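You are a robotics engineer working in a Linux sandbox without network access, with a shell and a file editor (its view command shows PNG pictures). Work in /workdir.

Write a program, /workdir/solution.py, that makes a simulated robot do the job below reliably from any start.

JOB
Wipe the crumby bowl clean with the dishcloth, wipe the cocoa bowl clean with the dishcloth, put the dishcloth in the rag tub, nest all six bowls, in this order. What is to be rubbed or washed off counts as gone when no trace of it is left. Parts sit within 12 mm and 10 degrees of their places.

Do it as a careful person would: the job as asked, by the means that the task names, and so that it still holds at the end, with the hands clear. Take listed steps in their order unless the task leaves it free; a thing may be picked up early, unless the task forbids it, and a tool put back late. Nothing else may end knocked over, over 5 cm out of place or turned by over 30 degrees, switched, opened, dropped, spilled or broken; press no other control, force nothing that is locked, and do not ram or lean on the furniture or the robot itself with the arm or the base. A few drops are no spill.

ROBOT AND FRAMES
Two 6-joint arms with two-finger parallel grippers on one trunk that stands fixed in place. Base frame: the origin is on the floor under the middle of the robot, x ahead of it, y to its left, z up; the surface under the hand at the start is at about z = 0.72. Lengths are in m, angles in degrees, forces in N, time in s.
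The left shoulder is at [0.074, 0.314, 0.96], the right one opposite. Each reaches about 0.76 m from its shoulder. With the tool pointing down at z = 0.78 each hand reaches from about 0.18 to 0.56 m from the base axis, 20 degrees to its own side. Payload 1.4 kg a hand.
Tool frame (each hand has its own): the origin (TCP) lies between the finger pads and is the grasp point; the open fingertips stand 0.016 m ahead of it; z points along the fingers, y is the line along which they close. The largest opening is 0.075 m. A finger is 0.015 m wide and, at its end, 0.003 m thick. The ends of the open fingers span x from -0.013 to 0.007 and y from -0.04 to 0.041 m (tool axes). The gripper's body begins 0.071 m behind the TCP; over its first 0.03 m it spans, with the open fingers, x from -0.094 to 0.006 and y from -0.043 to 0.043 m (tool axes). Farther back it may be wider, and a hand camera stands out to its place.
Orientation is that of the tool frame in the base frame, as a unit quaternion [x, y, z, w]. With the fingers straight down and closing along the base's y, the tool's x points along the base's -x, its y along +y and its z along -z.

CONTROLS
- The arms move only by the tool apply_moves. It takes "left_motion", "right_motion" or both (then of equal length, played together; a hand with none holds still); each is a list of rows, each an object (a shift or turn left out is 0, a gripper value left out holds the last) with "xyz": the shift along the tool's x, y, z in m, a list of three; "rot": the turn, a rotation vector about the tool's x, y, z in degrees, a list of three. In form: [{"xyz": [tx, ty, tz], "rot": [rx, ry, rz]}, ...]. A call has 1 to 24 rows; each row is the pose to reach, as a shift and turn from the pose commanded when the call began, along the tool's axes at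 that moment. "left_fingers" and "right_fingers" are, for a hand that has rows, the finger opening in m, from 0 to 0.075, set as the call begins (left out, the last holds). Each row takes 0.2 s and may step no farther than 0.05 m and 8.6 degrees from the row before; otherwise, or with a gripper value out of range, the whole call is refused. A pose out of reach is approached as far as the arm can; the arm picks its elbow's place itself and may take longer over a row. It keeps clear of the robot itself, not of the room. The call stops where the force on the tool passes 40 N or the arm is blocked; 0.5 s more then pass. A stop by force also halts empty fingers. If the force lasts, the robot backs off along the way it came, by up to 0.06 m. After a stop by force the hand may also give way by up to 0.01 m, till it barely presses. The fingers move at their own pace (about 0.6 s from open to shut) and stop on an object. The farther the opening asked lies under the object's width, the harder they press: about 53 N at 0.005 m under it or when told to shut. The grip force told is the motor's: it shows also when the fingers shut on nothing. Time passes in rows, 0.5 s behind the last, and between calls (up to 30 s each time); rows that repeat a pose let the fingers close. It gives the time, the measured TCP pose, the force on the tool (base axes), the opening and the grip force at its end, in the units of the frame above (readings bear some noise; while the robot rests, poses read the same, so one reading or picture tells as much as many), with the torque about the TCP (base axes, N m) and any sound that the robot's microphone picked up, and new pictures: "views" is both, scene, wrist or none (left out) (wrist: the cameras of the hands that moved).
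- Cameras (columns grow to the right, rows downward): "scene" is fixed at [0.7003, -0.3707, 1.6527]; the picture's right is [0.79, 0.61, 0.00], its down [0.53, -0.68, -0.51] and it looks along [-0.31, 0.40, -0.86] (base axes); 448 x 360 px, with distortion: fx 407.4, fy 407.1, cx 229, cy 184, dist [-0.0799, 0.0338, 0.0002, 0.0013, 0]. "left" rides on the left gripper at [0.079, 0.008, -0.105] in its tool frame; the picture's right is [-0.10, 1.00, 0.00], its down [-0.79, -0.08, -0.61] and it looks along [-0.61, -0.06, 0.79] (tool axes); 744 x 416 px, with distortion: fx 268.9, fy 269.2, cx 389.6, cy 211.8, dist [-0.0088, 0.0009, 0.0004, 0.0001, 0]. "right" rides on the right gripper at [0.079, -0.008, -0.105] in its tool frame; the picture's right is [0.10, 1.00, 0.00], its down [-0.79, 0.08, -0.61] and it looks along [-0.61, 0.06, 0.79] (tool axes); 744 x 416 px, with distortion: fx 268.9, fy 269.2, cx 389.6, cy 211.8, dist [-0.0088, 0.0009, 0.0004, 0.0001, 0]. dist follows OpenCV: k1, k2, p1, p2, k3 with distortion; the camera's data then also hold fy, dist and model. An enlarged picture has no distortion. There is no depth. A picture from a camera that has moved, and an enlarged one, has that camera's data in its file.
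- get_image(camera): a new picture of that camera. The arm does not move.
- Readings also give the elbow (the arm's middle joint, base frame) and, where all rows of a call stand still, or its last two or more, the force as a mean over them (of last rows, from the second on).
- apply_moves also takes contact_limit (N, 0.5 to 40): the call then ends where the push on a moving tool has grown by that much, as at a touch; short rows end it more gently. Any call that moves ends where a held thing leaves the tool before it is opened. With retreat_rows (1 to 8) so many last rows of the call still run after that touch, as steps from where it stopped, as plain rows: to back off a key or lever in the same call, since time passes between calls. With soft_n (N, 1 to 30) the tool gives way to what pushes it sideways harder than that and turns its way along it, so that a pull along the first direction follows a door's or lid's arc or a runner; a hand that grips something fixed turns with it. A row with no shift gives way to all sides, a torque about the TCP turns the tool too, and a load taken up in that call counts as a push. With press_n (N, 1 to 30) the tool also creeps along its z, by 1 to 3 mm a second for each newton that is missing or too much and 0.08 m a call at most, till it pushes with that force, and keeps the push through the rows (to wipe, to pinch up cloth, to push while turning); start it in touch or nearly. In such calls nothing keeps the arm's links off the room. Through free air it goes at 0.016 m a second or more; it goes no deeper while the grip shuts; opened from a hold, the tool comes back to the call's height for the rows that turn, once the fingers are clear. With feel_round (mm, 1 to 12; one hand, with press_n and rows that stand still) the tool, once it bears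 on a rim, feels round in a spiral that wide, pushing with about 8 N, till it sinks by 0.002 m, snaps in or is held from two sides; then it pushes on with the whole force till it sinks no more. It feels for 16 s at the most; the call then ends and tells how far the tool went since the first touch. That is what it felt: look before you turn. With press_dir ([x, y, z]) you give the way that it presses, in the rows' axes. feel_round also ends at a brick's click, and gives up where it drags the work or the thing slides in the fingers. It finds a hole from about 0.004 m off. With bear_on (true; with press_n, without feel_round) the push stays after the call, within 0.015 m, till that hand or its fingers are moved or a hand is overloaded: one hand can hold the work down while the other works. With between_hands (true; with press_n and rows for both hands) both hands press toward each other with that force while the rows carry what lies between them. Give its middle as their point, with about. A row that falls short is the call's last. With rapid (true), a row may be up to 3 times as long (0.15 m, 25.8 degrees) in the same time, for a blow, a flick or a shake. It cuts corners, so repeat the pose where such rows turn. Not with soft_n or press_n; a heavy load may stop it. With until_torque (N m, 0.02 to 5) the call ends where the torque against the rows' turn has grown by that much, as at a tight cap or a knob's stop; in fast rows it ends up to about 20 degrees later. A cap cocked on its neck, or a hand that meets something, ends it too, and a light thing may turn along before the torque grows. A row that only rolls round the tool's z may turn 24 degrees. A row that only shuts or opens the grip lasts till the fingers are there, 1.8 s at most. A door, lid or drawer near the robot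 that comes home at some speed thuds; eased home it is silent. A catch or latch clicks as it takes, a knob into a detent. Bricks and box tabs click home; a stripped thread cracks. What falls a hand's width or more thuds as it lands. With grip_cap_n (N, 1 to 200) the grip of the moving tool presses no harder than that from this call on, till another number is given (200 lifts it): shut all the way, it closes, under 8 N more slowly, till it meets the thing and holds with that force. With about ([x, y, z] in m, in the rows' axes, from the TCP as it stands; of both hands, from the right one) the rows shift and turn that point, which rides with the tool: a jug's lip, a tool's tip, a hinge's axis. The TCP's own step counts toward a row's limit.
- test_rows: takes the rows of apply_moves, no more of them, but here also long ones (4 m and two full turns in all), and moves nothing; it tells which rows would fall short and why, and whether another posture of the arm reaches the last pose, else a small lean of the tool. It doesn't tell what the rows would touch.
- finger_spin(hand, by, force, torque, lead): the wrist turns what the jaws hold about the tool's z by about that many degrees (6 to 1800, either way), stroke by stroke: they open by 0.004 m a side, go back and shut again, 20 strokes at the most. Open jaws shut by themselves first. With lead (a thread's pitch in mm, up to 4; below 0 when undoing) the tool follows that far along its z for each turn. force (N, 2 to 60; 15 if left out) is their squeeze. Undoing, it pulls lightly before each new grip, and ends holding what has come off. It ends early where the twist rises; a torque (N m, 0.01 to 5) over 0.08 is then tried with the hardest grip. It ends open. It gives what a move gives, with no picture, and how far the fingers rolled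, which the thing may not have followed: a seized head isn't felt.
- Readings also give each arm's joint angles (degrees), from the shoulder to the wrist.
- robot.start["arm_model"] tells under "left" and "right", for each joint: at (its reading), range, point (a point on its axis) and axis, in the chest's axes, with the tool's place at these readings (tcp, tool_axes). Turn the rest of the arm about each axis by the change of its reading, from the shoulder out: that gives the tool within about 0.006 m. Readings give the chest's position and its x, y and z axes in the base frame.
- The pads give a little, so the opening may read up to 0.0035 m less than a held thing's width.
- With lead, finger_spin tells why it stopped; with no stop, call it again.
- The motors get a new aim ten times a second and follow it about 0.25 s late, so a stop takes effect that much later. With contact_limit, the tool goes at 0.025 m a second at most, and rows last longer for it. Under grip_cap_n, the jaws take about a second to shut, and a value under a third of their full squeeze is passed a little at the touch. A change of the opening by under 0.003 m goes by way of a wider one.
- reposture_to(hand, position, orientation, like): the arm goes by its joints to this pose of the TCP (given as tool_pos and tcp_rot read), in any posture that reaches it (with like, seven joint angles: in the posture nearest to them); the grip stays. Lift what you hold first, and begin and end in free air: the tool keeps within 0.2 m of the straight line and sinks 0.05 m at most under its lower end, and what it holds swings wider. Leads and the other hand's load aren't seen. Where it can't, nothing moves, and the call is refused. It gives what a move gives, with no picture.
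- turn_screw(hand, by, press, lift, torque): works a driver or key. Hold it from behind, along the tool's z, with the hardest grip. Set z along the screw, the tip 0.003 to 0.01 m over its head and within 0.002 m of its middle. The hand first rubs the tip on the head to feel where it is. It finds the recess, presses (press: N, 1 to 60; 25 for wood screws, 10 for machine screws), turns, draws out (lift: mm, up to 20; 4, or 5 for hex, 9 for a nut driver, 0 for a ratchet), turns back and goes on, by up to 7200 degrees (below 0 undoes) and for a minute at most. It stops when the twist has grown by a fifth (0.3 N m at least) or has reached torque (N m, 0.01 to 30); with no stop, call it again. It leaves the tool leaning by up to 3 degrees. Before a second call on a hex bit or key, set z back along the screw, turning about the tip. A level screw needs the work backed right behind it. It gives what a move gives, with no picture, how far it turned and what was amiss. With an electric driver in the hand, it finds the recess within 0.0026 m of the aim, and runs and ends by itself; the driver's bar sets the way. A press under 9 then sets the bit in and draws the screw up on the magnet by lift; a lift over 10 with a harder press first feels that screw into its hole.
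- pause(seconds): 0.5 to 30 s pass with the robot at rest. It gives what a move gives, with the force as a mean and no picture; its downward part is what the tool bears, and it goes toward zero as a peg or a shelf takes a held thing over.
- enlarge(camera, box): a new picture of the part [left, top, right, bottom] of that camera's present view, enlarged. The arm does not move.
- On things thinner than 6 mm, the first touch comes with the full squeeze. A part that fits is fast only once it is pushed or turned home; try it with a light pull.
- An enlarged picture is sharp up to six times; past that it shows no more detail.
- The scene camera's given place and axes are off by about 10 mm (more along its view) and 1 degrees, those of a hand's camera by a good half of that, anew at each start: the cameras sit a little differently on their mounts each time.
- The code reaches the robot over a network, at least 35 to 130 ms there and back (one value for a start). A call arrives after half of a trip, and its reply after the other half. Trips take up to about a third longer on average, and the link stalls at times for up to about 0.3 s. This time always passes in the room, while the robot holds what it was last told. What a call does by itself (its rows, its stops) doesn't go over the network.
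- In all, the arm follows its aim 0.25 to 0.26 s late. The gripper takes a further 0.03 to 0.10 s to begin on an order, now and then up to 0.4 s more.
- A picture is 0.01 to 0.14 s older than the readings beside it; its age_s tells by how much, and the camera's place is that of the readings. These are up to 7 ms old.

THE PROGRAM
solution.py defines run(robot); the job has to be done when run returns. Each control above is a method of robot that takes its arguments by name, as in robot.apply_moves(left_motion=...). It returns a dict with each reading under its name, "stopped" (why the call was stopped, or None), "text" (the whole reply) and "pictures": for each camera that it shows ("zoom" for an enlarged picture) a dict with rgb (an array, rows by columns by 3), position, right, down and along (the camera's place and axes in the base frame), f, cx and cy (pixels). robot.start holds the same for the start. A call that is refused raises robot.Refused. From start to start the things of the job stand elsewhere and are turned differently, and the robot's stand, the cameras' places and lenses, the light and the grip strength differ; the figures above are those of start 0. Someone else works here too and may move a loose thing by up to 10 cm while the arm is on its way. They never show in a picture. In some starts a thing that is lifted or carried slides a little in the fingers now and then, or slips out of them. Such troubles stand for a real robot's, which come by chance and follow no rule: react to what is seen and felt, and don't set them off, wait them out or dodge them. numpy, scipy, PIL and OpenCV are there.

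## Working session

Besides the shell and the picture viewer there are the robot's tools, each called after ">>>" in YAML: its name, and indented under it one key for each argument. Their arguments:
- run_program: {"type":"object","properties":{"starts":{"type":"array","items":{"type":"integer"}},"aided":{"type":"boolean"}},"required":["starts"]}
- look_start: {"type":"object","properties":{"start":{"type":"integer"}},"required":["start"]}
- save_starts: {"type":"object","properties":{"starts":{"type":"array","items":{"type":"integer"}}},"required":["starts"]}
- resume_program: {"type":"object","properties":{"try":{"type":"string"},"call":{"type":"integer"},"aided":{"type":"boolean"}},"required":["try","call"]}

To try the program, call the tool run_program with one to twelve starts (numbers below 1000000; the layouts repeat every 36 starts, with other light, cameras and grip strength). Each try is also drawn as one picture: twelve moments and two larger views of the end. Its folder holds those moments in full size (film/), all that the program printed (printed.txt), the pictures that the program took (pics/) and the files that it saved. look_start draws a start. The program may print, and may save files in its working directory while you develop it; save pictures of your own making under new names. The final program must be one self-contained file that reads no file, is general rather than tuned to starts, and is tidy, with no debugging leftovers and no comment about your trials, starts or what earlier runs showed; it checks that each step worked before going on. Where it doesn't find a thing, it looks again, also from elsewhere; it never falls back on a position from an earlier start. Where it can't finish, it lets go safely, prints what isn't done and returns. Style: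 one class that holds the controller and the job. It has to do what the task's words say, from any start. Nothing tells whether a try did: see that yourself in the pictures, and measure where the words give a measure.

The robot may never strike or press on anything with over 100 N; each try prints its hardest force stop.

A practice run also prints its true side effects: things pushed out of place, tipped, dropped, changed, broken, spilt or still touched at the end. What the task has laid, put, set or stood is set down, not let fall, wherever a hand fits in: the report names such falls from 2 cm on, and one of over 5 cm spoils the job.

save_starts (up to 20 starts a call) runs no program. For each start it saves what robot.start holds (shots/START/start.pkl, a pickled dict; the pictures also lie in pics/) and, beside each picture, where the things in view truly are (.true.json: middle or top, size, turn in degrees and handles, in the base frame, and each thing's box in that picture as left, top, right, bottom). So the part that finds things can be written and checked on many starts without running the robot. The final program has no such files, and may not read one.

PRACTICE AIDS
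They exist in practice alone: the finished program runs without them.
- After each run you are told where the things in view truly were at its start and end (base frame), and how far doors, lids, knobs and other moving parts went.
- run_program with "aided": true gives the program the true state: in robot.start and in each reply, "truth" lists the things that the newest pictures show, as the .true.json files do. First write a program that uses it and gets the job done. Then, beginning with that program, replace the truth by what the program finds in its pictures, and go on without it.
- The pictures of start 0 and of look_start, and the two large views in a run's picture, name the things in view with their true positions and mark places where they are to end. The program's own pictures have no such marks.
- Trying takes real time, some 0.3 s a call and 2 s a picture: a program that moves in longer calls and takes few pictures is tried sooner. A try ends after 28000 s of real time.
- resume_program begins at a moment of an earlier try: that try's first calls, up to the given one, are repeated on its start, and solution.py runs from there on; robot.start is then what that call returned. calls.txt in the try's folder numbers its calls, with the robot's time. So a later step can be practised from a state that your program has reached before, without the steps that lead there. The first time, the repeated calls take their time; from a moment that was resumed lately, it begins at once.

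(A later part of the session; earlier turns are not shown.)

```bash
cd /workdir && cat src/1_geo.py src/2_vis.py
```

```text
"""Wipes two soiled bowls with the dishcloth, puts the cloth in the rag tub and nests six bowls.

Things are found with the hand cameras: a vessel by its rolled rim, the cloth by its colour.
A pose is a pair (position, rotation matrix) in the base frame.
"""
from itertools import product
from types import SimpleNamespace

import cv2
import numpy as np
from scipy.ndimage import maximum_filter
from scipy.spatial.transform import Rotation

UP = np.array([0.0, 0.0, 1.0])
TABLE = 0.72

CRUMBY, COCOA, TUB, CLOTH = "crumby bowl", "cocoa bowl", "rag tub", "dishcloth"
LARGE, MEDIUM, SMALL, TINY = (f"{size} prep bowl" for size in ("large", "medium", "small", "tiny"))
BOWLS = (CRUMBY, COCOA, LARGE, MEDIUM, SMALL, TINY)
VESSELS = BOWLS + (TUB,)
RADIUS = dict(zip(VESSELS + (CLOTH,), (0.1105, 0.0955, 0.0815, 0.0675, 0.0545, 0.0415, 0.074, 0.07)))
HEIGHT = dict(zip(VESSELS + (CLOTH,), (0.059, 0.054, 0.050, 0.046, 0.041, 0.036, 0.075, 0.015)))
FLARE = dict(zip(BOWLS, np.radians((30, 29, 29, 25, 21, 19))))  # the wall's lean under the rim
BITE = dict(zip(BOWLS, (0.032, 0.027, 0.026, 0.024, 0.021, 0.018)))  # fingertips below the rim
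INSET = dict(zip(BOWLS[1:], (0.0, 0.001, 0.0015, 0.002, 0.0065)))  # the finger's room when nesting
FLOOR_SHARE = 0.53  # a bowl's flat floor against its rim
SHEET = 0.002  # thickness of a bowl's floor
BEAD = 0.002  # radius of the roll at a rim
TUB_LIP = 0.005  # the tub's flat rim fits this much higher than a rolled one
GLOSSY = 0.48  # log contrast inside a vessel that parts the steel bowls from the matt tub

SHOULDER = {"left": np.array([0.06, 0.3, 0.96]), "right": np.array([0.06, -0.3, 0.96])}
OTHER = {"left": "right", "right": "left"}
SHOULDER_OFFSET, UPPER_ARM, FOREARM, ELBOW_BEND = 0.02, 0.264, 0.2522, 0.2405
WRIST_LINK, HAND_LENGTH, HAND_OFFSET, FINGERTIP = 0.074, 0.1663, 0.044, 0.016
PAD_MIDDLE = -0.006  # along the tool's x
JOINT_LOW = np.radians([-100, -70, 14, -88, -88, -118])
JOINT_HIGH = np.radians([100, 118, 165, 88, 88, 118])
JOINT_LAG = np.radians([0.2, 0.85, 0.55, 0.55, 0.6, 0.45])  # friction holds a joint this far back
ROW_LIMITS = 0.049, 0.147  # the longest step and turn of one row
PLATFORM_FRONT, PLATFORM_BOTTOM, PLATFORM_TOP = 0.17, 0.82, 0.895


# ---------------------------------------------------------------- geometry

def turn(vector):
    return cv2.Rodrigues(np.asarray(vector, float))[0]


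def turn_vector(matrix):
    return Rotation.from_matrix(matrix).as_rotvec()


def unit(vector):
    return vector / (np.linalg.norm(vector, axis=-1, keepdims=True) + 1e-12)


def level(vector):
    return np.array([vector[0], vector[1], 0.0])


def apart(a, b):
    return float(np.hypot(a[0] - b[0], a[1] - b[1]))


def heading(angle):
    return np.array([np.cos(angle), np.sin(angle), 0.0])


def ring(count):
    angle = np.linspace(0, 2 * np.pi, count, endpoint=False)
    return np.column_stack([np.cos(angle), np.sin(angle), np.zeros(count)])


def righting(normal):
    """The smallest turn that points this direction straight up, as a rotation vector."""
    return unit(np.cross(normal, UP)) * np.arccos(np.clip(normal[2], -1, 1))


def rim_height(name):
    return TABLE + HEIGHT[name] - BEAD


def pointing_down(yaw=0.0, lean=0.0, outward=(1.0, 0.0, 0.0)):
    """Fingers down, turned by yaw, then swung by lean so that they point more outward."""
    return turn(np.cross(outward, UP) * lean) @ turn(UP * yaw) @ np.diag([-1.0, 1.0, -1.0])


def rim_grip(name, centre, azimuth, side, lean):
    """Pose with one finger inside and one outside the wall of a level bowl with this rim centre.

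    Fingers that lean more than the wall are set lower, so that both stand equally far from it.
    """
    out = heading(azimuth)
    along = -(np.cos(lean) * UP + np.sin(lean) * out)
    closing = side * (np.cos(lean) * out - np.sin(lean) * UP)
    rotation = np.column_stack([np.cross(closing, along), closing, along])
    top = centre + out * (RADIUS[name] - 1.5 * BEAD) + UP * BEAD
    lower = 0.5 * side * BITE[name] * np.sin(lean - FLARE[name])
    return top + rotation @ [-PAD_MIDDLE, lower, BITE[name] - FINGERTIP], rotation


def held_bowl(name, grasp):
    """Rim centre and axes of a held bowl in the tool frame.

    The grasp is the rim's point between the fingers, the wall's flare (signed by its side) and the pitch.
    """
    axes = turn([0.0, grasp[4], 0.0]) @ turn([grasp[3], 0.0, 0.0]) @ np.diag([-1.0, 1.0, -1.0])
    return grasp[:3] + np.sign(grasp[3]) * (RADIUS[name] - BEAD) * axes[:, 1], axes


def shifted(pose, shift):
    return pose[0] + shift, pose[1]


def backed(pose, distance):
    return shifted(pose, -distance * pose[1][:, 2])


def line(start, end, step=0.04, turn_step=0.12):
    """Evenly spaced poses after start, up to end."""
    spin = turn_vector(start[1].T @ end[1])
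    count = int(max(np.linalg.norm(end[0] - start[0]) / step, np.linalg.norm(spin) / turn_step)) + 1
    return [(start[0] + (end[0] - start[0]) * t, start[1] @ turn(spin * t)) for t in np.arange(1, count + 1) / count]


def posture(hand, pose):
    """Joint angles for a pose, the arm's length to spare, and the two wrist points."""
    position, rotation = pose
    along = rotation[:, 2]
    wrist = position - HAND_LENGTH * along - HAND_OFFSET * rotation[:, 0]
    reach = wrist - SHOULDER[hand]
    azimuth = np.arctan2(reach[1], reach[0])
    out, side = heading(azimuth), heading(azimuth + np.pi / 2)
    pitch = np.arctan2(-along[2], along @ out)
    link = WRIST_LINK * (np.cos(pitch) * out - np.sin(pitch) * UP)
    ahead, above = (reach - link) @ out - SHOULDER_OFFSET, (reach - link)[2]
    spare = UPPER_ARM + FOREARM - np.hypot(ahead, above)
    span = UPPER_ARM + FOREARM - min(max(spare, 1e-6), 0.48)
    shoulder = (np.pi / 2 - np.arctan2(above, ahead)
                - np.arccos((UPPER_ARM ** 2 + span ** 2 - FOREARM ** 2) / (2 * UPPER_ARM * span)))
    elbow = ELBOW_BEND + np.arccos((span ** 2 - UPPER_ARM ** 2 - FOREARM ** 2) / (2 * UPPER_ARM * FOREARM))
    unrolled = -np.sin(pitch) * out - np.cos(pitch) * UP
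    angles = np.array([azimuth, shoulder, elbow, pitch - shoulder - elbow + np.pi / 2,
                       np.arcsin(np.clip(along @ side, -1, 1)),
                       np.arctan2(-unrolled @ rotation[:, 1], unrolled @ rotation[:, 0])])
    return SimpleNamespace(angles=angles, spare=spare, wrist=wrist, knuckle=wrist - link,
                           motor=wrist - 0.05 * unrolled)


def pose_of(hand, angles):
    azimuth, shoulder, elbow, bend, swing, roll = angles
    out, side = heading(azimuth), heading(azimuth + np.pi / 2)
    forearm, pitch = shoulder + elbow - ELBOW_BEND, shoulder + elbow + bend - np.pi / 2
    link = np.cos(pitch) * out - np.sin(pitch) * UP
    wrist = (SHOULDER[hand] + SHOULDER_OFFSET * out + WRIST_LINK * link
             + UPPER_ARM * (np.sin(shoulder) * out + np.cos(shoulder) * UP)
             + FOREARM * (np.sin(forearm) * out + np.cos(forearm) * UP))
    along = np.cos(swing) * link + np.sin(swing) * side
    across = turn(along * roll) @ (-np.sin(pitch) * out - np.cos(pitch) * UP)
    return (wrist + HAND_LENGTH * along + HAND_OFFSET * across,
            np.column_stack([across, np.cross(along, across), along]))


def freedom(hand, pose):
    """Degrees left to the nearest joint stop; the arm's full stretch counts 1 degree to 2 mm."""
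    arm = posture(hand, pose)
    stops = np.minimum(arm.angles - JOINT_LOW, JOINT_HIGH - arm.angles)
    stops[2] = JOINT_HIGH[2] - arm.angles[2]
    return min(np.degrees(stops.min()), arm.spare * 500)


def sweep(hand, start, end):
    """Like line, but the hand turns the way its joints allow, and keeps within their reach."""
    first, last = posture(hand, start).angles, posture(hand, end).angles
    fine = [(start[0] + (end[0] - start[0]) * t, pose_of(hand, first + (last - first) * t)[1])
            for t in np.linspace(0, 1, 9)]
    spin = sum(np.linalg.norm(turn_vector(a[1].T @ b[1])) for a, b in zip(fine, fine[1:]))
    count = int(max(np.linalg.norm(end[0] - start[0]) / 0.04, spin / 0.125)) + 1
    return [(start[0] + (end[0] - start[0]) * t, pose_of(hand, first + (last - first) * t)[1])
            for t in np.arange(1, count + 1) / count]


def hand_balls(hand, pose, opening):
    """Balls (centres and radii) that stand in for the fingers, the camera and the wrist."""
    local = [[x, side * (opening / 2 + thickness), FINGERTIP - 0.078 * share, 0.0]
             for share, thickness in ((0.2, 0.006), (0.4, 0.01), (0.6, 0.018), (0.8, 0.025), (1.0, 0.033))
             for side in (-1, 1) for x in (0.007 - 0.011 * share, -0.013 - 0.05 * share)]
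    local += [[x, y, -0.072, 0.0] for x in (0.006, -0.044, -0.094) for y in (-0.045, 0.0, 0.045)]
    local = np.array(local + [[0.085, 0.0, -0.107, 0.018], [0.04, 0.0, -0.115, 0.012]])
    arm = posture(hand, pose)
    return (np.vstack([pose[0] + local[:, :3] @ pose[1].T, arm.wrist, arm.knuckle, arm.motor]),
            np.r_[local[:, 3], 0.05, 0.05, 0.04])


# ---------------------------------------------------------------- pictures

def make_view(picture):
    """A picture with its camera, its edges (double-angle form, length 0 to 1) and its sharp slopes."""
    view = SimpleNamespace(
        rgb=picture["rgb"], eye=np.array(picture["position"], float),
        axes=np.array([picture["right"], picture["down"], picture["along"]], float),
        f=np.array([picture["f"], picture.get("fy", picture["f"])]),
        centre=np.array([picture["cx"], picture["cy"]]),
        dist=np.array(picture.get("dist", np.zeros(5)), float))
    view.clear = np.zeros(view.rgb.shape[:2], np.uint8)
    view.clear[2:-2, 2:-2] = 1
    view.grey = np.log(view.rgb.astype(np.float32).mean(axis=2) + 15)
    fine = cv2.GaussianBlur(view.grey, (0, 0), 0.8) - cv2.GaussianBlur(view.grey, (0, 0), 3.0)
    gx, gy = cv2.Scharr(fine, -1, 1, 0) / 32, cv2.Scharr(fine, -1, 0, 1) / 32
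    power = gx * gx + gy * gy
    local = cv2.GaussianBlur(power, (0, 0), 3.0)
    floor = max(0.006, 2.2 * float(np.sqrt(np.percentile(power, 30))))
    view.edges = np.dstack([gx * gx - gy * gy, 2 * gx * gy]) / (power + 0.6 * local + floor ** 2)[..., None]
    colour = np.log(view.rgb.astype(np.float32) + 12)
    shades = np.dstack([colour.mean(axis=2), 2.5 * (colour[..., 2] - colour[..., 0])])
    sharp = cv2.GaussianBlur(shades, (0, 0), 0.8) - cv2.GaussianBlur(shades, (0, 0), 2.2)
    view.slopes = np.dstack([cv2.Scharr(sharp, -1, 1, 0), cv2.Scharr(sharp, -1, 0, 1)]) / 32
    return view


def project(view, points):
    local = (points - view.eye) @ view.axes.T
    depth = np.maximum(local[..., 2], 1e-3)
    x, y = np.clip(local[..., 0] / depth, -2, 2), np.clip(local[..., 1] / depth, -2, 2)
    k1, k2, p1, p2, _ = view.dist
    r2 = x * x + y * y
    gain = 1 + r2 * (k1 + r2 * k2)
    return view.centre + view.f * np.stack([x * gain + 2 * p1 * x * y + p2 * (r2 + 2 * x * x),
                                            y * gain + 2 * p2 * x * y + p1 * (r2 + 2 * y * y)], -1)


def rays(view, pixels):
    matrix = np.array([[view.f[0], 0, view.centre[0]], [0, view.f[1], view.centre[1]], [0, 0, 1]])
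    flat = cv2.undistortPoints(np.asarray(pixels, float).reshape(-1, 1, 2), matrix, view.dist)[:, 0]
    return unit(np.column_stack([flat, np.ones(len(flat))]) @ view.axes)


def sample(image, pixels):
    grid = pixels.reshape(-1, pixels.shape[-2], 2).astype(np.float32)
    parts = [cv2.remap(image, grid[i:i + 30000], None, cv2.INTER_LINEAR) for i in range(0, len(grid), 30000)]
    return np.concatenate(parts).reshape(pixels.shape[:-1] + image.shape[2:])


def on_plane(view, pixels, height):
    levelling = turn([*view.error[1:], 0.0])
    eye, direction = view.pivot + levelling @ (view.eye - view.pivot), rays(view, pixels) @ levelling.T
    return eye + direction * ((height + view.error[0] - eye[2]) / np.minimum(direction[:, 2], -0.05))[:, None]


def hide(view, points, margin=0):
    """Takes the outline of these points out of the part of the picture that is searched."""
    hull = cv2.convexHull(project(view, points).astype(np.int32))
    cv2.fillConvexPoly(view.clear, hull, 0)
    if margin:
        cv2.polylines(view.clear, [hull], True, 0, 2 * margin)


def hide_gripper(view, pose, opening):
    half = opening / 2
    finger = np.array([[0.008, half - 0.002, 0.017], [0.008, half + 0.006, 0.017], [-0.015, half - 0.002, 0.016],
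                       [-0.004, half + 0.030, -0.045], [-0.004, half + 0.034, -0.066],
                       [-0.06, half - 0.002, -0.06], [-0.06, half + 0.032, -0.066]])
    body = np.array([[x, y, -0.06] for x in (-0.006, -0.2) for y in (-0.06, 0.06)])
    for part in (finger, finger * [1, -1, 1], body):
        hide(view, pose[0] + part @ pose[1].T)


def find_tip(grey, near):
    """Pixel of the dark fingertip that points up near the expected pixel."""
    u, v = np.round(near).astype(int)
    patch = cv2.GaussianBlur(grey[v - 35:v + 55, u - 55:u + 55], (0, 0), 0.8)
    dark, light = np.percentile(patch[55:], 12), np.percentile(patch[:45], 60)
    mask = (patch < dark + 0.42 * (light - dark)).astype(np.uint8)
    labels = cv2.connectedComponents(cv2.morphologyEx(mask, cv2.MORPH_OPEN, np.ones((3, 3))))[1]
    bottom = labels[-1][labels[-1] > 0]
    if not len(bottom):
        return None
    rows, columns = np.nonzero(labels == np.bincount(bottom).argmax())
    top = rows <= rows.min() + 2
    if rows.min() == 0 or np.ptp(columns[top]) > 10:
        return None
    return np.array([u - 55 + columns[top].mean(), v - 35 + rows.min()])


def outline(view, points):
    """Pixels of closed curves and their outward normals in the picture."""
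    pixels = project(view, points)
    along = unit(np.roll(pixels, -1, -2) - np.roll(pixels, 1, -2))
    return pixels, np.stack([-along[..., 1], along[..., 0]], -1)


def agreement(edges, pixels, normals):
    field = sample(edges, pixels)
    nx, ny = normals[..., 0], normals[..., 1]
    return field[..., 0] * (nx * nx - ny * ny) + 2 * field[..., 1] * nx * ny


def tilted(points, tilt, pivot):
    """Points of a level world in the frame of the readings, which is tilted about pivot."""
    return (points - pivot) @ turn([tilt[0], tilt[1], 0.0]) + pivot


def rim_points(rims, count):
    """Middle lines of rims, which are rows of offset (x, y, z) and radius."""
    return rims[:, None, :3] + (rims[:, None, 3:] - BEAD) * ring(count)


def lone_rim(name):
    return np.array([[0.0, 0.0, 0.0, RADIUS[name]]])


def rim_frame(view, points):
    """Pixels, normals and pixels to the millimetre along rims, each as one flat list."""
    pixels, normals = outline(view, points)
    across = unit(np.cross(np.roll(points, -1, -2) - np.roll(points, 1, -2), points - view.eye))
    scale = np.abs(((project(view, points + 0.001 * across) - pixels) * normals).sum(-1)).clip(0.5, 10)
    return pixels.reshape(-1, 1, 2), normals.reshape(-1, 1, 2), scale.reshape(-1, 1)


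def band_match(view, pixels, normals, scale):
    """How much each place across a line, in quarter millimetres, looks like the middle of a rim.

    A rim is a light band with a sharp outer edge. Three points along the line give one row.
    """
    places = pixels + (np.arange(-64, 65) / 4 * scale)[..., None] * normals
    seen = (sample(view.clear, places) > 0).reshape(-1, 3, 129).all(axis=1)
    slopes = sample(view.slopes, places)
    slopes = slopes[..., :2] * normals[..., :1] + slopes[..., 2:] * normals[..., 1:]
    slopes = (slopes.reshape(-1, 3, 129, 2).mean(axis=1) * seen[..., None]).astype(np.float32)
    power = (slopes ** 2).sum(axis=-1)
    norm = power + 6 * cv2.blur(power, (49, 3)) + 0.004 ** 2
    light, blue = slopes[..., 0] / np.sqrt(norm), slopes[..., 1] / np.sqrt(norm)
    match = (np.roll(power / norm + 0.35 * blue, -8, 1) - 0.3 * np.roll(cv2.blur(light, (5, 1)), -7, 1)
             + 0.4 * np.roll(cv2.blur(light, (13, 1)), 7, 1))
    usual = (match * seen).sum(axis=1, keepdims=True) / (seen.sum(axis=1, keepdims=True) + 1)
    return np.where(np.roll(seen, -8, 1), match - usual, 0).astype(np.float32), seen[:, 56:73].all(axis=1)


def refine(view, shape, start, prior, spread, reach):
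    """Fits the five values from which shape makes rims, by trials that narrow down from within reach of start."""
    state, chance = np.array(start, float), np.random.default_rng(0)
    for span in (1000 * reach, 2.0):
        pixels, normals, scale = rim_frame(view, shape(state))
        match, seen = band_match(view, pixels, normals, scale)
        effect = np.hstack([((project(view, shape(state + 1e-4 * axis)).reshape(-1, 1, 2) - pixels) * normals).sum(2)
                            for axis in np.eye(5)]) / (1e-4 * scale)
        effect = effect[1::3]
        firmness = effect[seen].T @ effect[seen] / max(seen.sum(), 1) + np.diag((0.5 * span / spread) ** 2)
        stride = np.linalg.cholesky(np.linalg.inv(firmness)).T
        best, width = np.zeros((1, 5)), span / 4
        for blur, keep in ((0.25 * span, 30), (0.15 * span, 12), (0.1 * span, 6)):
            steps = chance.normal(size=(len(best), 2400 // len(best), 5)) @ stride
            trials = np.vstack([best, (best[:, None] + width * steps).reshape(-1, 5)])
            columns = np.rint(4 * trials @ effect.T).clip(-52, 52).astype(np.int32) + 64
            soft = cv2.GaussianBlur(match, (0, 0), 2.8 * blur, sigmaY=0.01)
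            merit = soft.take(columns + 129 * np.arange(len(soft), dtype=np.int32)).mean(axis=1)
            order = np.argsort(0.003 * (((state + trials - prior) / spread) ** 2).sum(axis=1) - merit)
            best, fitness, width = trials[order[:keep]], merit[order[0]], 0.35 * blur
        state = state + best[0]
    pixels, normals, scale = (part[1::3] for part in rim_frame(view, shape(state)))
    band = pixels + (np.linspace(-2.6, 2.6, 9) * scale)[..., None] * normals
    strength = np.linalg.norm(sample(view.edges, band), axis=-1)
    aligned = (agreement(view.edges, band, normals) / (strength + 1e-6)).clip(0) ** 8
    support = np.clip((strength * (1.3 * aligned - 0.3)).mean(axis=1) / 0.25, -1, 1) @ seen
    score = (0.5 * support + 0.8 * len(seen) * fitness) / max(seen.sum(), 0.3 * len(seen))
    return SimpleNamespace(state=state, rim=shape(state)[0, ::3], seen=seen.mean(), score=score)


def fit_rims(view, rims, start, prior, spread, reach):
    """Fits the centre of a set of level rims and the tilt of the hand's readings."""
    circles = rim_points(rims, 300 if len(rims) < 3 else 150)
    fit = refine(view, lambda values: tilted(values[:3] + circles, values[3:], view.pivot), start, prior, spread, reach)
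    fit.centre, fit.tilt = fit.state[:3], fit.state[3:]
    fit.score -= 0.02 * (((fit.state - prior) / spread)[2:] ** 2).sum()
    return fit


def softened(view, pixels):
    return cv2.GaussianBlur(view.edges * view.clear[..., None], (0, 0), max(0.8, pixels))


def rough_match(view, edges, rims):
    """How well each set of rims, given as points, lies on edges."""
    pixels, normals = outline(view, rims)
    seen = sample(view.clear, pixels) > 0
    return ((agreement(edges, pixels, normals) * seen).sum(axis=(-1, -2))
            / np.maximum(seen.sum(axis=(-1, -2)), 0.55 * rims.shape[-2] * rims.shape[-3]))


def peaks(scores, count):
    """Indices of the highest local peaks of a table of scores."""
    places = np.argwhere(scores >= maximum_filter(scores, 3))
    return sorted(map(tuple, places), key=lambda at: -scores[at])[:count]


def find_rims(view, rims, near, span, doubt=(0.007, 0.045), error=None, count=5):
    """Fits, best first, of a set of rims within span of a guessed centre.

    error is the rise and tilt to expect in the hand's readings, doubt that of the two.
    """
    error = view.error if error is None else error
    near, tilt = near + UP * error[0], error[1:]
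    distance, radius = np.linalg.norm(near - view.eye), rims[0, 3]
    step = float(np.clip(distance * 0.016, 0.0025, 0.0055))
    axis = np.arange(-int(span / step), int(span / step) + 1) * step
    flat = near + np.stack(np.meshgrid(axis, axis, [0.0], indexing="ij"), -1)[:, :, 0]
    scale_doubt = (doubt[0] + doubt[1] * apart(near, view.pivot)) / max(view.eye[2] - near[2], 0.05)
    layers = int(np.clip(round(1.5 * scale_doubt * radius / step), 0, 3))
    depths = np.arange(-layers, layers + 1)[:, None] * step / radius
    centres = flat[:, :, None] + depths * (flat - view.eye)[:, :, None]
    edges, circles = softened(view, 0.55 * step * view.f[0] / distance), rim_points(rims, 36 if len(rims) < 3 else 20)
    scores = np.full(centres.shape[:3], -1.0, np.float32)
    framed = (np.abs(project(view, flat) - view.centre) < 1.15 * view.centre).all(axis=-1) | (span < 0.05)
    for index in np.flatnonzero(framed.any(axis=1)):
        row = centres[index, framed[index]][..., None, None, :]
        scores[index, framed[index]] = rough_match(view, edges, tilted(row + circles, tilt, view.pivot))
    spread = np.array([0.2, 0.2, doubt[0], doubt[1], doubt[1]])
    fits = [fit_rims(view, rims, np.r_[centres[at], tilt], np.r_[flat[at[:2]], tilt], spread, 0.009)
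            for at in peaks(scores, count)]
    return sorted(fits, key=lambda fit: -fit.score)


def find_held(view, pose, name, grasp, looseness):
    """Fits the grasp, as held_bowl takes it, of a rim that runs between the fingers."""
    circle = rim_points(lone_rim(name), 300)

    def shape(values, stride=1):
        centre, axes = held_bowl(name, values)
        return pose[0] + (centre + circle[:, ::stride] @ axes.T) @ pose[1].T

    spread = np.array([0.002, 0.0007, 0.003, 0.05, 0.05]) * [1, 1, min(looseness, 2), looseness, looseness]
    angles = np.linspace(-2, 2, 1 + 2 * int(4 * looseness)) * spread[3]
    guesses = grasp + np.array([[[[0, 0, slide, flare, pitch] for slide in np.linspace(-2, 2, 7) * spread[2]]
                                 for pitch in angles] for flare in angles])
    rims = np.array([shape(guess, 10) for guess in guesses.reshape(-1, 5)])
    scores = rough_match(view, softened(view, 2.5), rims).reshape(guesses.shape[:3]).astype(np.float32)
    return max((refine(view, shape, guesses[at][scores[at].argmax()], grasp, spread, 0.006)
                for at in peaks(scores.max(axis=2), 3)), key=lambda fit: fit.score)


def gloss(view, fit):
    """How far the glints inside a rim outshine its duller parts: under GLOSSY for the tub, over it for steel."""
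    middle = fit.rim.mean(axis=0)
    pixels = np.array([project(view, middle + (fit.rim - middle) * share) for share in np.arange(0.1, 0.85, 0.05)])
    seen = (sample(view.clear, pixels) > 0) & (sample(cv2.dilate(cloth_mask(view), np.ones((13, 13))), pixels) == 0)
    return np.ptp(np.percentile(sample(view.grey, pixels)[seen], (20, 97))) if seen.mean() > 0.2 else GLOSSY


def mismatch(view, name, fit):
    """Marks down a fit whose surface is wrong for it; only the tub and two bowls are alike in size."""
    sense = {TUB: 1, LARGE: -1, MEDIUM: -1}.get(name, 0)
    return sense and float(np.clip(4 * sense * (gloss(view, fit) - GLOSSY), 0, 0.4))


def find_vessels(view, names):
    """The vessels that a wide view shows, as fits by name; a floor inside a rim is not taken for one."""
    fits = []
    for name in names:
        for fit in find_rims(view, lone_rim(name), level(view.eye + 0.15 * view.axes[2]) + UP * rim_height(name), 0.32):
            if fit.score > 0.45 and fit.seen > 0.45:
                fit.score -= mismatch(view, name, fit)
                fit.name, fit.outline = name, project(view, fit.rim).astype(np.float32)
                fits += [fit] * bool(fit.score > 0.45)
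    kept = []
    for fit in sorted(fits, key=lambda fit: -fit.score):
        if all(np.linalg.norm(fit.outline - other.outline, axis=1).mean() > 0.2 * np.ptp(fit.outline, axis=0).mean()
               for other in kept):
            kept.append(fit)
    found = {}
    for fit in kept:
        middle = tuple(map(float, fit.outline.mean(0)))
        if not any(cv2.pointPolygonTest(other.outline, middle, False) > 0
                   and cv2.contourArea(other.outline) > cv2.contourArea(fit.outline) for other in kept):
            found.setdefault(fit.name, fit)
    return found


def cloth_mask(view):
    """Patches that are as red as the clean cloth somewhere and no yellower than the soiled one."""
    colour = np.log(cv2.GaussianBlur(view.rgb, (0, 0), 1.0).astype(np.float32) + 6)
    red, yellow = colour[..., 0] - colour[..., 1], colour[..., 1] - colour[..., 2]
    red, yellow = red - np.median(red), np.maximum(yellow - np.median(yellow), 0)
    core, brown = (cv2.morphologyEx(mask.astype(np.uint8), cv2.MORPH_OPEN, np.ones((3, 3))) for mask in (
        (red - 0.7 * yellow > 0.2) & (colour[..., 0] > 3.5), (red - 0.5 * yellow > 0.09) & (red > 0.22)))
    brown = cv2.morphologyEx(brown, cv2.MORPH_CLOSE, cv2.getStructuringElement(cv2.MORPH_ELLIPSE, (13, 13)))
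    patches = cv2.connectedComponents(brown)[1]
    return brown * np.isin(patches, patches[core > 0])


def find_cloth(view):
    """The largest cloth-coloured patch, laid out on the table, or None."""
    patches = []
    for contour in cv2.findContours(cloth_mask(view), cv2.RETR_EXTERNAL, cv2.CHAIN_APPROX_NONE)[0]:
        if cv2.contourArea(contour) < 200:
            continue
        pixels = contour[:, 0].astype(float)
        edge = (on_plane(view, pixels, TABLE + 0.008)[:, :2] * 1000).astype(np.float32)
        moments = cv2.moments(edge)
        centre = np.array([moments["m10"], moments["m01"], 0.0]) / max(moments["m00"], 1.0) / 1000
        if 1500 < moments["m00"] < 55000 and apart(centre, view.eye) < 1.4 * (view.eye[2] - TABLE):
            whole = sample(cv2.erode(view.clear, np.ones((5, 5))), pixels[None]).mean()
            patches.append(SimpleNamespace(centre=centre, edge=edge, area=moments["m00"] * 1e-6, whole=whole,
                                           yaw=np.radians(cv2.minAreaRect(edge)[2])))
    return max(patches, key=lambda patch: patch.area, default=None)


def specks(image):
    """How much each pixel is the middle of a small round hollow; lines and steps count for nothing."""
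    depths = []
    for size in (2.0, 3.5):
        soft = cv2.GaussianBlur(image, (0, 0), size)
        xx, yy, xy, x, y = (cv2.Sobel(soft, -1, *order) for order in ((2, 0), (0, 2), (1, 1), (1, 0), (0, 1)))
        depths.append(size ** 2 * ((xx + yy) / 2 - 1.6 * np.hypot((xx - yy) / 2, xy)) - size * np.hypot(x, y) / 4)
    return np.max(depths, axis=0)


def find_traces(view, name, fit):
    """Specks on a bowl's floor as offsets from its middle, and which of the floor's points are hidden or in glare.

    Crumbs show by their yellow; cocoa is dark, and redder than the flecks of a reflection.
    """
    axis = np.arange(-0.7 * RADIUS[name], 0.7 * RADIUS[name], 0.0004)
    offsets = np.stack(np.meshgrid(axis, axis, [0.0]), -1)[:, :, 0]
    share = np.linalg.norm(offsets, axis=-1) / RADIUS[name]
    pixels = project(view, tilted(fit.centre - UP * (HEIGHT[name] - BEAD - SHEET) + offsets, fit.tilt, view.pivot))
    colour = np.log(sample(view.rgb.astype(np.float32), pixels) + 10)
    warmth = colour[..., 0] - colour[..., 2]
    covered = (cv2.GaussianBlur(warmth, (0, 0), 2) > np.percentile(warmth, 30) + 0.22).astype(np.uint8)
    covered = cv2.morphologyEx(covered, cv2.MORPH_OPEN, np.ones((17, 17))) | (sample(view.clear, pixels) == 0)
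    hidden = cv2.dilate(covered, np.ones((15, 15))) > 0
    dark, red = specks(colour.mean(axis=2)), specks(colour[..., 1:].mean(axis=2) - colour[..., 0])
    marked = specks(-warmth) > 0.03 if name == CRUMBY else dark > np.where(red > 0.009, 0.035, 0.075)
    glare = colour.min(axis=2) > np.log(250 + 10)
    return offsets[marked & ~hidden & (share < FLOOR_SHARE + 0.04)], (hidden | glare)[share < FLOOR_SHARE]
```

```bash
cd /workdir && sed -n 1,480p src/3_job.py
```

```text
# ---------------------------------------------------------------- controller and job

class BowlJob:
    """Drives the two arms, keeps a map of the things on the table and does the steps in order."""

    STEPS = ("wipe the crumby bowl", "wipe the cocoa bowl", "put the dishcloth in the rag tub", "nest the bowls")
    LOOKOUTS = (  # x, y to the hand's own side, z, yaw towards that side, lean
        (0.25, 0.27, 0.98, 0, -8), (0.44, 0.25, 0.98, 0, 8), (0.58, 0.24, 1.0, 85, 28), (0.32, 0.28, 0.98, 80, 2),
        (0.26, 0.08, 0.97, 0, 0), (0.42, 0.06, 0.96, 0, 14), (0.56, 0.12, 1.0, 70, 28), (0.30, 0.30, 0.93, 0, -12))

    def __init__(self, robot):
        self.robot = robot
        self.reading = robot.start
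        self.lead = {hand: np.zeros(6) for hand in SHOULDER}  # joint commands less joint readings
        self.lag = {hand: JOINT_LAG.copy() for hand in SHOULDER}  # the lead that makes each joint slide
        self.error = {hand: np.zeros(3) for hand in SHOULDER}  # rise and tilt of the table as the hand reads it
        self.mount = {}  # each hand camera's place in its tool frame
        self.holding = dict.fromkeys(SHOULDER)
        self.load = None  # the bowl last gripped and how it sits in the fingers
        self.place = {}
        self.table = None  # lower and upper corner of the stretch that the things were found on
        self.side_limits = [-0.45, 0.45]
        self.nest = {CRUMBY: np.zeros(3)}  # nested bowls, each with its rim's offset from the outermost
        self.failed_grips = []
        self.wiper = None
        self.done = dict.fromkeys(self.STEPS, False)

    def run(self):
        try:
            self.survey(VESSELS + (CLOTH,))
            self.wiper = min(SHOULDER, key=lambda hand: sum(apart(SHOULDER[hand], self.known(name))
                                                            for name in (CLOTH, TUB, CRUMBY, COCOA)))
            for name in (CRUMBY, COCOA):
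                self.bring_within_reach(name)
            actions = lambda: self.wipe(CRUMBY), lambda: self.wipe(COCOA), self.stow_cloth, self.nest_bowls
            for step, action in zip(self.STEPS, actions):
                self.done[step] = action()
        except Exception as trouble:  # whatever ends the job, the hands are cleared and the rest is told
            print(f"Stopped: {trouble}.")
        self.clear_hands()
        left = [step for step, done in self.done.items() if not done]
        print("Not done, or not seen to be done: " + "; ".join(left) + "." if left else "All steps are done.")

    def clear_hands(self):
        """Sets down whatever is still held and parks both arms."""
        for hand in sorted(SHOULDER, key=lambda hand: self.holding[hand] is None):
            try:
                if self.holding[hand]:
                    self.put_aside(hand)
                self.park(hand)
            except (RuntimeError, self.robot.Refused) as trouble:
                print(f"The {hand} hand is not parked: {trouble}.")

    # ------------------------------------------------------------ moving

    def pose(self, hand):
        return (np.array(self.reading[f"{hand}_tool_pos"]),
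                Rotation.from_quat(self.reading[f"{hand}_tcp_rot"]).as_matrix())

    def opening(self, hand):
        return self.reading[f"{hand}_gripper_width"]

    def send(self, hand, origin, poses, **options):
        """One call with these poses as rows from origin; true if it ran to its end."""
        rows = [{"xyz": (origin[1].T @ (position - origin[0])).tolist(),
                 "rot": np.degrees(turn_vector(origin[1].T @ rotation)).tolist()} for position, rotation in poses]
        self.reading = self.robot.apply_moves(**{f"{hand}_motion": rows}, **options)
        name = self.holding[hand]
        if name:
            self.place[name] = level(self.pose(hand)[0] if name == CLOTH else self.held_centre(hand))
            self.holding[hand] = name if self.opening(hand) > 0.0006 else None
        return not self.reading["stopped"] and not any("out of reach" in key for key in self.reading)

    def move(self, hand, path, fingers=None, touching=False):
        """Follows a path, leading each joint by its friction; true if it got to the end.

        If the path may end in a touch, what the command then lies beyond the hand is kept in mind.
        A bowl is moved in short calls, and no farther once it slides in the fingers.
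        """
        angles, lag = posture(hand, self.pose(hand)).angles, self.lag[hand]
        command = pose_of(hand, angles + self.lead[hand])
        rows, senses = [command], []
        for pose in path:
            previous, angles = angles, posture(hand, pose).angles
            sense = np.clip((angles - previous) / 0.002, -1, 1)
            aim = np.clip(angles + lag * sense, JOINT_LOW + 0.02, JOINT_HIGH - 0.02)
            added = line(rows[-1], pose_of(hand, aim), *ROW_LIMITS)
            rows += added
            senses += [sense] * len(added)
        rows = rows[1:]
        options = {} if fingers is None else {f"{hand}_fingers": fingers}
        loaded, width = self.holding[hand] in BOWLS, self.opening(hand)
        size = int(np.ceil(len(rows) / np.ceil(len(rows) / (8 if loaded else 20))))
        for first in range(0, len(rows), size):
            part, sense = rows[first:first + size], senses[first:first + size][-1]
            before = posture(hand, self.pose(hand)).angles
            if not self.send(hand, command, part, **options):
                self.lead[hand] = np.zeros(6)
                return False
            angles, command = posture(hand, self.pose(hand)).angles, part[-1]
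            lead = posture(hand, command).angles - angles
            if not touching:
                sliding = (np.abs(sense) == 1) & (np.abs(angles - before) > 0.006)
                reversing = sliding & (self.lead[hand] * sense < -0.9 * lag) & (not loaded)
                lag += 0.15 * reversing * np.clip(lead * sense - lag, -JOINT_LAG, JOINT_LAG)
                lead = np.where(sliding, lag * sense, np.clip(lead, -lag, lag))
            self.lead[hand] = lead
            if loaded and self.opening(hand) < width - 0.0006:
                return False
        return True

    def go(self, hand, pose, step=0.04, **options):
        return self.move(hand, line(self.pose(hand), pose, step), **options)

    def settle(self, hand, pose, within=0.003):
        """Makes up for what friction left of a move."""
        for _ in range(2):
            if np.linalg.norm(self.pose(hand)[0] - pose[0]) > within:
                self.go(hand, pose, 0.02)

    def grip(self, hand, opening):
        pose = self.pose(hand)
        self.send(hand, pose, [pose] * 2, **{f"{hand}_fingers": opening})

    def press(self, hand, force, path, **options):
        """Follows a level path while pushing straight down."""
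        origin = self.pose(hand)
        rows = [pose for a, b in zip([origin] + path, path) for pose in line(a, b, *ROW_LIMITS)][:24]
        arrived = self.send(hand, origin, rows, press_n=force, press_dir=(-origin[1][2]).tolist(), **options)
        pose = self.pose(hand)
        self.lead[hand] = posture(hand, shifted(pose, -0.011 * UP)).angles - posture(hand, pose).angles
        return arrived

    def clearance(self, hand, pose, opening, ignore=(), inside=()):
        """Least gap between the hand and what is known round it; inside names the vessels the fingers enter."""
        points, radii = hand_balls(hand, pose, opening)
        x, y, z = points.T
        gaps = [z - TABLE + 0.01, y - self.side_limits[0], self.side_limits[1] - y,
                np.maximum(x - PLATFORM_FRONT, np.maximum(z - PLATFORM_TOP, PLATFORM_BOTTOM - z))]
        for name, place in self.place.items():
            if name in ignore or name == CLOTH or name in self.holding.values():
                continue
            out, above = np.hypot(x - place[0], y - place[1]) - RADIUS[name], z - TABLE - HEIGHT[name]
            if name in inside:
                flare = FLARE.get(name, 0.15)
                within = above * np.sin(flare) - out * np.cos(flare)
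                gaps.append(np.where(above > 0, np.hypot(out, above), np.where(radii, np.abs(within), within)) - BEAD)
            else:
                gaps.append(np.maximum(out, above))
        others, sizes = hand_balls(OTHER[hand], self.parked(OTHER[hand]), 0.03)
        gaps.append((np.linalg.norm(points[:, None] - others[-12:], axis=2) - sizes[-12:]).min(1) - 0.03)
        return float((np.min(gaps, axis=0) - radii).min())

    def strain(self, hand, poses, opening, care=2, **around):
        """How awkward the worst of these poses is: about 1 is tight, 10 and more cannot be done."""
        free = min(freedom(hand, pose) for pose in poses)
        if free < 1.5:
            return 11.5 - free
        gap = min(self.clearance(hand, pose, opening, **around) for pose in poses)
        if gap < 0.002:
            return 10.0 + (0.002 - gap) * 200
        tight = 2 * max(0.0, 1 - free / 18) ** 2 + 4 * max(0.0, 1 - free / 8) ** 2
        return tight + care * max(0.0, 1 - gap / 0.03) ** 2

    def travel(self, hand, goal, fingers=None):
        """Takes the hand, empty or with the cloth, to a pose by a way that is clear."""
        if not np.allclose(self.pose(OTHER[hand])[0], self.parked(OTHER[hand])[0], atol=0.03):
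            self.park(OTHER[hand])
        for _ in range(3):
            if self.move(hand, self.route(hand, goal, fingers), fingers):
                return
            if "held thing" not in str(self.reading["stopped"]):
                self.go(hand, backed(self.pose(hand), 0.02))
        raise RuntimeError(f"the {hand} hand cannot get where it has to go")

    def route(self, hand, goal, fingers):
        start = self.pose(hand)
        opening = max(self.opening(hand), fingers or 0.0)
        lowest = 0.87 if self.holding[hand] == CLOTH else 0.845
        middle = SHOULDER[hand] + [0.29, -0.2 * SHOULDER[hand][1], -0.02], pointing_down(0, 0.1)
        routes = []
        for rank, (height, via) in enumerate([(lowest, []), (0.89, []), (0.93, []), (lowest, [middle]),
                                              (0.92, [middle])]):
            ends = [shifted(pose, UP * max(0.0, height - pose[0][2])) for pose in (start, goal)]
            stations = [start] + [ends[0]] * int(height - start[0][2] > 0.008) + via
            stations += [ends[1]] * int(height - goal[0][2] > 0.008) + [goal]
            path = [pose for a, b in zip(stations, stations[1:]) for pose in sweep(hand, a, b)]
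            cost = self.strain(hand, path[1:-1] or path, opening) + 0.15 * rank
            routes.append((cost, rank, path))
            if cost < 2.2:
                break
        return min(routes)[2]

    @staticmethod
    def parked(hand):
        return SHOULDER[hand] + [0.15, 0.2 * SHOULDER[hand][1], 0.02], pointing_down()

    def park(self, hand):
        goal = self.parked(hand)
        for _ in range(3):
            if np.allclose(self.pose(hand)[0], goal[0], atol=0.02) or self.move(hand, self.route(hand, goal, None)):
                return
        raise RuntimeError(f"the {hand} hand cannot get out of the way")

    # ------------------------------------------------------------ looking

    def snapshot(self, hand):
        return self.robot.get_image(camera=hand)["pictures"][hand], self.pose(hand), self.opening(hand)

    def calibrate(self, hand, shots):
        """Finds the camera's true place on the hand from where the open fingertips show."""
        picture, pose, opening = shots[-1]
        view = make_view(picture)
        tips = np.array([[0.005, side * (opening / 2 + 0.0015), FINGERTIP] for side in (-1, 1)])
        greys = np.array([shot[0]["rgb"].mean(axis=2) for shot in shots], np.float32)
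        stated, mounts = pose[1].T @ (view.eye - pose[0]), []
        for grey in (greys.mean(axis=0), greys.max(axis=0), *greys):
            pixels = [find_tip(grey, near) for near in project(view, pose[0] + tips @ pose[1].T)]
            if all(pixel is not None for pixel in pixels):
                planes = [np.eye(3) - np.outer(ray, ray) for ray in rays(view, pixels) @ pose[1]]
                mount = np.linalg.solve(sum(planes), sum(plane @ tip for plane, tip in zip(planes, tips)))
                if np.linalg.norm(planes[0] @ (tips[0] - mount)) < 0.0015 and np.abs(mount - stated).max() < 0.025:
                    mounts.append(mount)
        self.mount[hand] = np.median(mounts, axis=0) if mounts else stated

    def view_of(self, hand, shot):
        picture, pose, opening = shot
        view = make_view(picture)
        view.eye, view.pivot, view.error = pose[0] + pose[1] @ self.mount[hand], pose[0], self.error[hand]
        hide_gripper(view, pose, opening)
        if self.holding[hand] == CLOTH:
            view.clear[cv2.dilate(cloth_mask(view), np.ones((7, 7))) > 0] = 0
        return view

    def look(self, hand):
        return self.view_of(hand, self.snapshot(hand))

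    def survey(self, wanted):
        """Looks over the table from one lookout after another till the wanted things are well seen."""
        sightings = []
        for first in range(0, len(self.LOOKOUTS), 2):
            for hand in sorted(SHOULDER, key=lambda hand: abs(self.pose(hand)[0][1])):
                if self.holding[hand] in BOWLS or self.holding[OTHER[hand]] in BOWLS:
                    continue
                shots, side = [], np.sign(SHOULDER[hand][1])
                for x, y, z, yaw, lean in self.LOOKOUTS[first:first + 2]:
                    self.travel(hand, (np.array([x, side * y, z]), pointing_down(*np.radians([side * yaw, lean]))))
                    shots.append(self.snapshot(hand))
                if hand not in self.mount:
                    self.calibrate(hand, [(self.robot.start["pictures"][hand],)] + shots)
                for shot in shots:
                    sightings += self.things_in(self.view_of(hand, shot))
            found = self.tally(sightings)
            if all(name in found and found[name][0] > 0.5 for name in wanted):
                break
        for name, (_, place) in found.items():
            self.note(name, place)
        if self.table is None and self.place:
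            feet = [place + way * 0.5 * RADIUS[name] for name, place in self.place.items() for way in ring(4)]
            self.table = np.min(feet, axis=0), np.max(feet, axis=0)
        return all(name in found for name in wanted)

    def things_in(self, view):
        """Sightings as (worth, name, place); what is seen from straight above is worth most."""
        things = []
        for name, fit in find_vessels(view, [name for name in VESSELS if not self.nested(name)]).items():
            self.learn_error(view, name, fit)
            things.append((fit.score * min(1.0, 0.3 + fit.seen), name, fit.centre))
        cloth = None if CLOTH in self.holding.values() else find_cloth(view)
        if cloth:
            things.append((min(1.0, cloth.area / 0.006) * (0.3 + 0.6 * cloth.whole), CLOTH, cloth.centre))
        return [(worth - 0.2 * apart(place, view.eye) / (view.eye[2] - TABLE), name, place)
                for worth, name, place in things]

    @staticmethod
    def tally(sightings):
        """Each thing's best place with the worth of all sightings there; two vessels never share a place."""
        ranked = [(sum(worth for worth, other, there in sightings if other == name and apart(place, there) < 0.06),
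                   own, name, place) for own, name, place in sightings]
        found = {}
        for total, _, name, place in sorted(ranked, key=lambda entry: -entry[0] - entry[1]):
            if name not in found and all(apart(place, there) > 0.6 * (RADIUS[name] + RADIUS[other])
                                         for other, (_, there) in found.items() if CLOTH not in (name, other)):
                found[name] = total, place
        return found

    @staticmethod
    def learn_error(view, name, fit):
        """A rim is level and of known height, so a good fit tells how far the hand's readings are off."""
        if fit.score > 0.6 and fit.seen > 0.5:
            rise = fit.centre[2] - rim_height(name) - TUB_LIP * (name == TUB)
            view.error += 0.4 * (np.r_[rise, fit.tilt] - view.error)

    def note(self, name, place):
        self.place[name] = level(place)
        self.side_limits = [min(self.side_limits[0], place[1] - RADIUS[name] - 0.06),
                            max(self.side_limits[1], min(place[1] + RADIUS[name] + 0.04, self.side_limits[1] + 0.3))]

    def known(self, name):
        if name not in self.place:
            self.search(name)
        return self.place[name]

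    def search(self, name):
        if not self.survey([name]):
            raise RuntimeError(f"the {name} is not to be found")

    def nested(self, name):
        return name != CRUMBY and name in self.nest

    def sight(self, view, name, spans=(0.03, 0.13), seen=0.35):
        """The named vessel, standing level at or near its known place, or None."""
        best, least = None, 0.47
        for span in spans:
            for fit in find_rims(view, lone_rim(name), self.place[name] + UP * rim_height(name), span):
                moved = apart(fit.centre, self.place[name])
                worth = fit.score + 0.1 * (moved < 0.012)
                on_another = any(apart(fit.centre, self.place[other]) < 0.75 * max(RADIUS[other], RADIUS[name])
                                 for other in VESSELS if other != name and other in self.place
                                 and not self.nested(other))
                if (worth > least and fit.seen > seen and not on_another
                        and (moved < 0.04 or mismatch(view, name, fit) < 0.3)):
                    best, least = fit, worth
            if least > 0.65:
                break
        if best:
            self.note(name, best.centre)
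            self.learn_error(view, name, best)
        return best

    def sight_neighbours(self, view, name):
        for other in VESSELS:
            if other != name and other in self.place and apart(self.place[other], self.place[name]) < 0.32:
                self.nested(other) or self.sight(view, other, spans=(0.03,), seen=0.6)

    @staticmethod
    def rims_of(nest):
        return np.array([[*offset, RADIUS[name]] for name, offset in nest.items()])

    def sight_nest(self, view, nest):
        """All rims of a nest as one thing, at or near its known place, or None."""
        for span in (0.03, 0.13):
            fit = find_rims(view, self.rims_of(nest), self.place[CRUMBY] + UP * rim_height(CRUMBY), span)[0]
            if fit.score > 0.45 and fit.seen > 0.25:
                for name in self.nest:
                    self.note(name, fit.centre)
                self.learn_error(view, CRUMBY, fit)
                return fit
        return None

    def outlook(self, hand, point, radius, distance=0.28, aside=0.0, afresh=False):
        """The handiest pose, with its cost, from which the hand's camera sees a circle from above.

        The circle shows over the fingers or, with aside, next to them. Afresh, the hand turns to a new side.
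        """
        now, options = self.pose(hand), []
        outward = unit(level(point - SHOULDER[hand]))
        for yaw in np.radians(np.arange(-120, 121, 20)):
            for lean in np.radians((-24, -12, 0, 12, 24, 36)):
                rotation = pointing_down(np.arctan2(outward[1], outward[0]) + yaw, lean, outward)
                sight_line = rotation @ unit(np.array([-(radius + 0.03) / distance, aside, 1.0]))
                pose = point - distance * sight_line - rotation @ self.mount[hand], rotation
                turning = np.linalg.norm(turn_vector(now[1].T @ rotation))
                cost = (self.strain(hand, [pose], self.opening(hand)) + 6 * (1 + sight_line[2]) + 0.4 * turning
                        + 4 * afresh * max(0.0, 1 - turning) + 100 * max(0, 0.85 - pose[0][2]))
                options.append((cost, len(options), pose))
        return min(options)[::2]

    def look_at(self, hand, name, margin=0.0, fingers=None, **manner):
        """A view from above of a thing's known place, past the cloth if the hand holds it."""
        point = self.place[name] + UP * rim_height(name)
        outlooks = [self.outlook(hand, point, RADIUS[name] + margin, aside=aside, **manner)
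                    for aside in ((-0.7, 0.7) if self.holding[hand] else (0.0,))]
        self.travel(hand, min(outlooks, key=lambda outlook: outlook[0])[1], fingers)
        return self.look(hand)

    def relocate(self, hand, name):
        """Looks again, from above and then from everywhere, for a vessel that is not where it was."""
        if not self.sight(self.look_at(hand, name, 0.03, distance=0.32), name):
            self.search(name)

    def nearest_hand(self, name):
        return min(SHOULDER, key=lambda hand: apart(self.place[name], SHOULDER[hand]))

    # ------------------------------------------------------------ the cloth

    def hover_over(self, hand, name, plan):
        """Goes to the pose that plan gives for the vessel's place till that place is sure; false without a pose."""
        confirmed = False
        for _ in range(5):
            expected, pose = self.known(name), plan()
            if pose is None:
                return False
            self.travel(hand, pose)
            seen = self.sight(self.look(hand), name) or confirmed
            if not seen:
                self.relocate(hand, name)
            confirmed = apart(self.place[name], expected) < 0.03
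            if seen and confirmed:
                return True
        raise RuntimeError(f"the {name} cannot be seen from above")

    def pinch_spot(self, cloth):
        """The spot deepest in the cloth where it lies on the table or on a floor, and the vessel it is in."""
        options = []
        for step in np.ndindex(21, 21):
            spot = cloth.centre + 0.007 * level(np.array(step) - 10)
            depth = cv2.pointPolygonTest(cloth.edge, tuple((1000 * spot[:2]).tolist()), True) / 1000
            cost, within = apart(spot, cloth.centre) - 3 * min(depth, 0.025), None
            for name in set(VESSELS) & set(self.place):
                gap = apart(spot, self.place[name]) - RADIUS[name]
                within = name if gap < 0 else within
                cost += 2 * max(0.0, min(0.035 - gap, gap + RADIUS[name] * (1 - FLOOR_SHARE) + 0.02))
            options.append((cost, len(options), spot, within))
        return min(options)[2:]

    def pinch_rotation(self, hand, place, yaw, within):
        """The cost and rotation of the best way to stand on the cloth, closing along one of its sides."""
        outward, options = unit(level(place - SHOULDER[hand])), []
        for quarter in range(4):
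            for skew in np.radians((0, -15, 15, -30, 30)):
                for lean in np.radians((0, 8, 16, 24, 34)):
                    rotation = pointing_down(yaw + skew + quarter * np.pi / 2, lean, outward)
                    poses = [(place + UP * (TABLE + lift), rotation) for lift in (0.02, 0.09, 0.14)]
                    cost = (self.strain(hand, poses, 0.06 if within is None else 0.04, inside=[within])
                            + 2 * abs(skew) + lean * (3 + 6 * abs(rotation[:, 1] @ outward))
                            + 0.2 * abs(posture(hand, poses[0]).angles[5]))
                    options.append((cost, len(options), rotation))
        return min(options)[::2]

    def sight_cloth(self, view):
        self.sight_neighbours(view, CLOTH)
        cloth = find_cloth(view)
        if cloth:
            cloth.moved = apart(cloth.centre, self.place[CLOTH])
            self.note(CLOTH, cloth.centre)
        return cloth

    def pick_cloth(self, hand):
        """Pinches the cloth up by its middle, if it can be through all its layers."""
        pinches = 0
        for _ in range(10):
            self.known(CLOTH)
            cloth = self.sight_cloth(self.look_at(hand, CLOTH, fingers=0.06))
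            if cloth is None:
                self.search(CLOTH)
            if cloth is None or (cloth.moved > 0.04 and cloth.whole < 0.97):
                continue
            spot, within = self.pinch_spot(cloth)
            cost, rotation = self.pinch_rotation(hand, spot, cloth.yaw, within)
            if cost > 15:
                raise RuntimeError("the dishcloth is out of reach")
            self.travel(hand, (spot + UP * (TABLE + 0.12), rotation), 0.06 if within is None else 0.04)
            cloth = self.sight_cloth(self.look(hand))
            if cloth is None or cloth.moved > 0.03:
                continue
            if cloth.whole > 0.9:
                spot = (spot + self.pinch_spot(cloth)[0]) / 2
            rotation = turn([*self.error[hand][1:], 0.0]).T @ rotation
            self.go(hand, (spot + UP * (TABLE + self.error[hand][0] + 0.032), rotation), 0.02)
            self.press(hand, 7 + min(pinches, 3) * 2, [self.pose(hand)] * 12)
            self.press(hand, 5 + min(pinches, 3) * 2, [self.pose(hand)] * 2, **{f"{hand}_fingers": 0.0})
            pinches += 1
            if self.opening(hand) > (0.003 if pinches < 3 else 0.001):
                self.holding[hand] = CLOTH
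            else:
                self.grip(hand, 0.03)
            self.go(hand, (spot + UP * (TABLE + 0.15), rotation))
            if self.holding[hand]:
                return
        raise RuntimeError("the dishcloth cannot be picked up")

    def wipe_pose(self, hand, name, stance, offset, lift):
        """Fingertips at offset from the bowl's middle; a leaning hand swings more than it shifts."""
        yaw, lean = stance
        outward = unit(level(self.place[name] - SHOULDER[hand]))
        rotation = pointing_down(yaw, lean + min(9.0 * lean, 3.0) * (offset @ outward), outward)
        return self.place[name] + offset + UP * (TABLE + 0.005 + lift) - FINGERTIP * rotation[:, 2], rotation

    def wipe_stance(self, hand, name):
```

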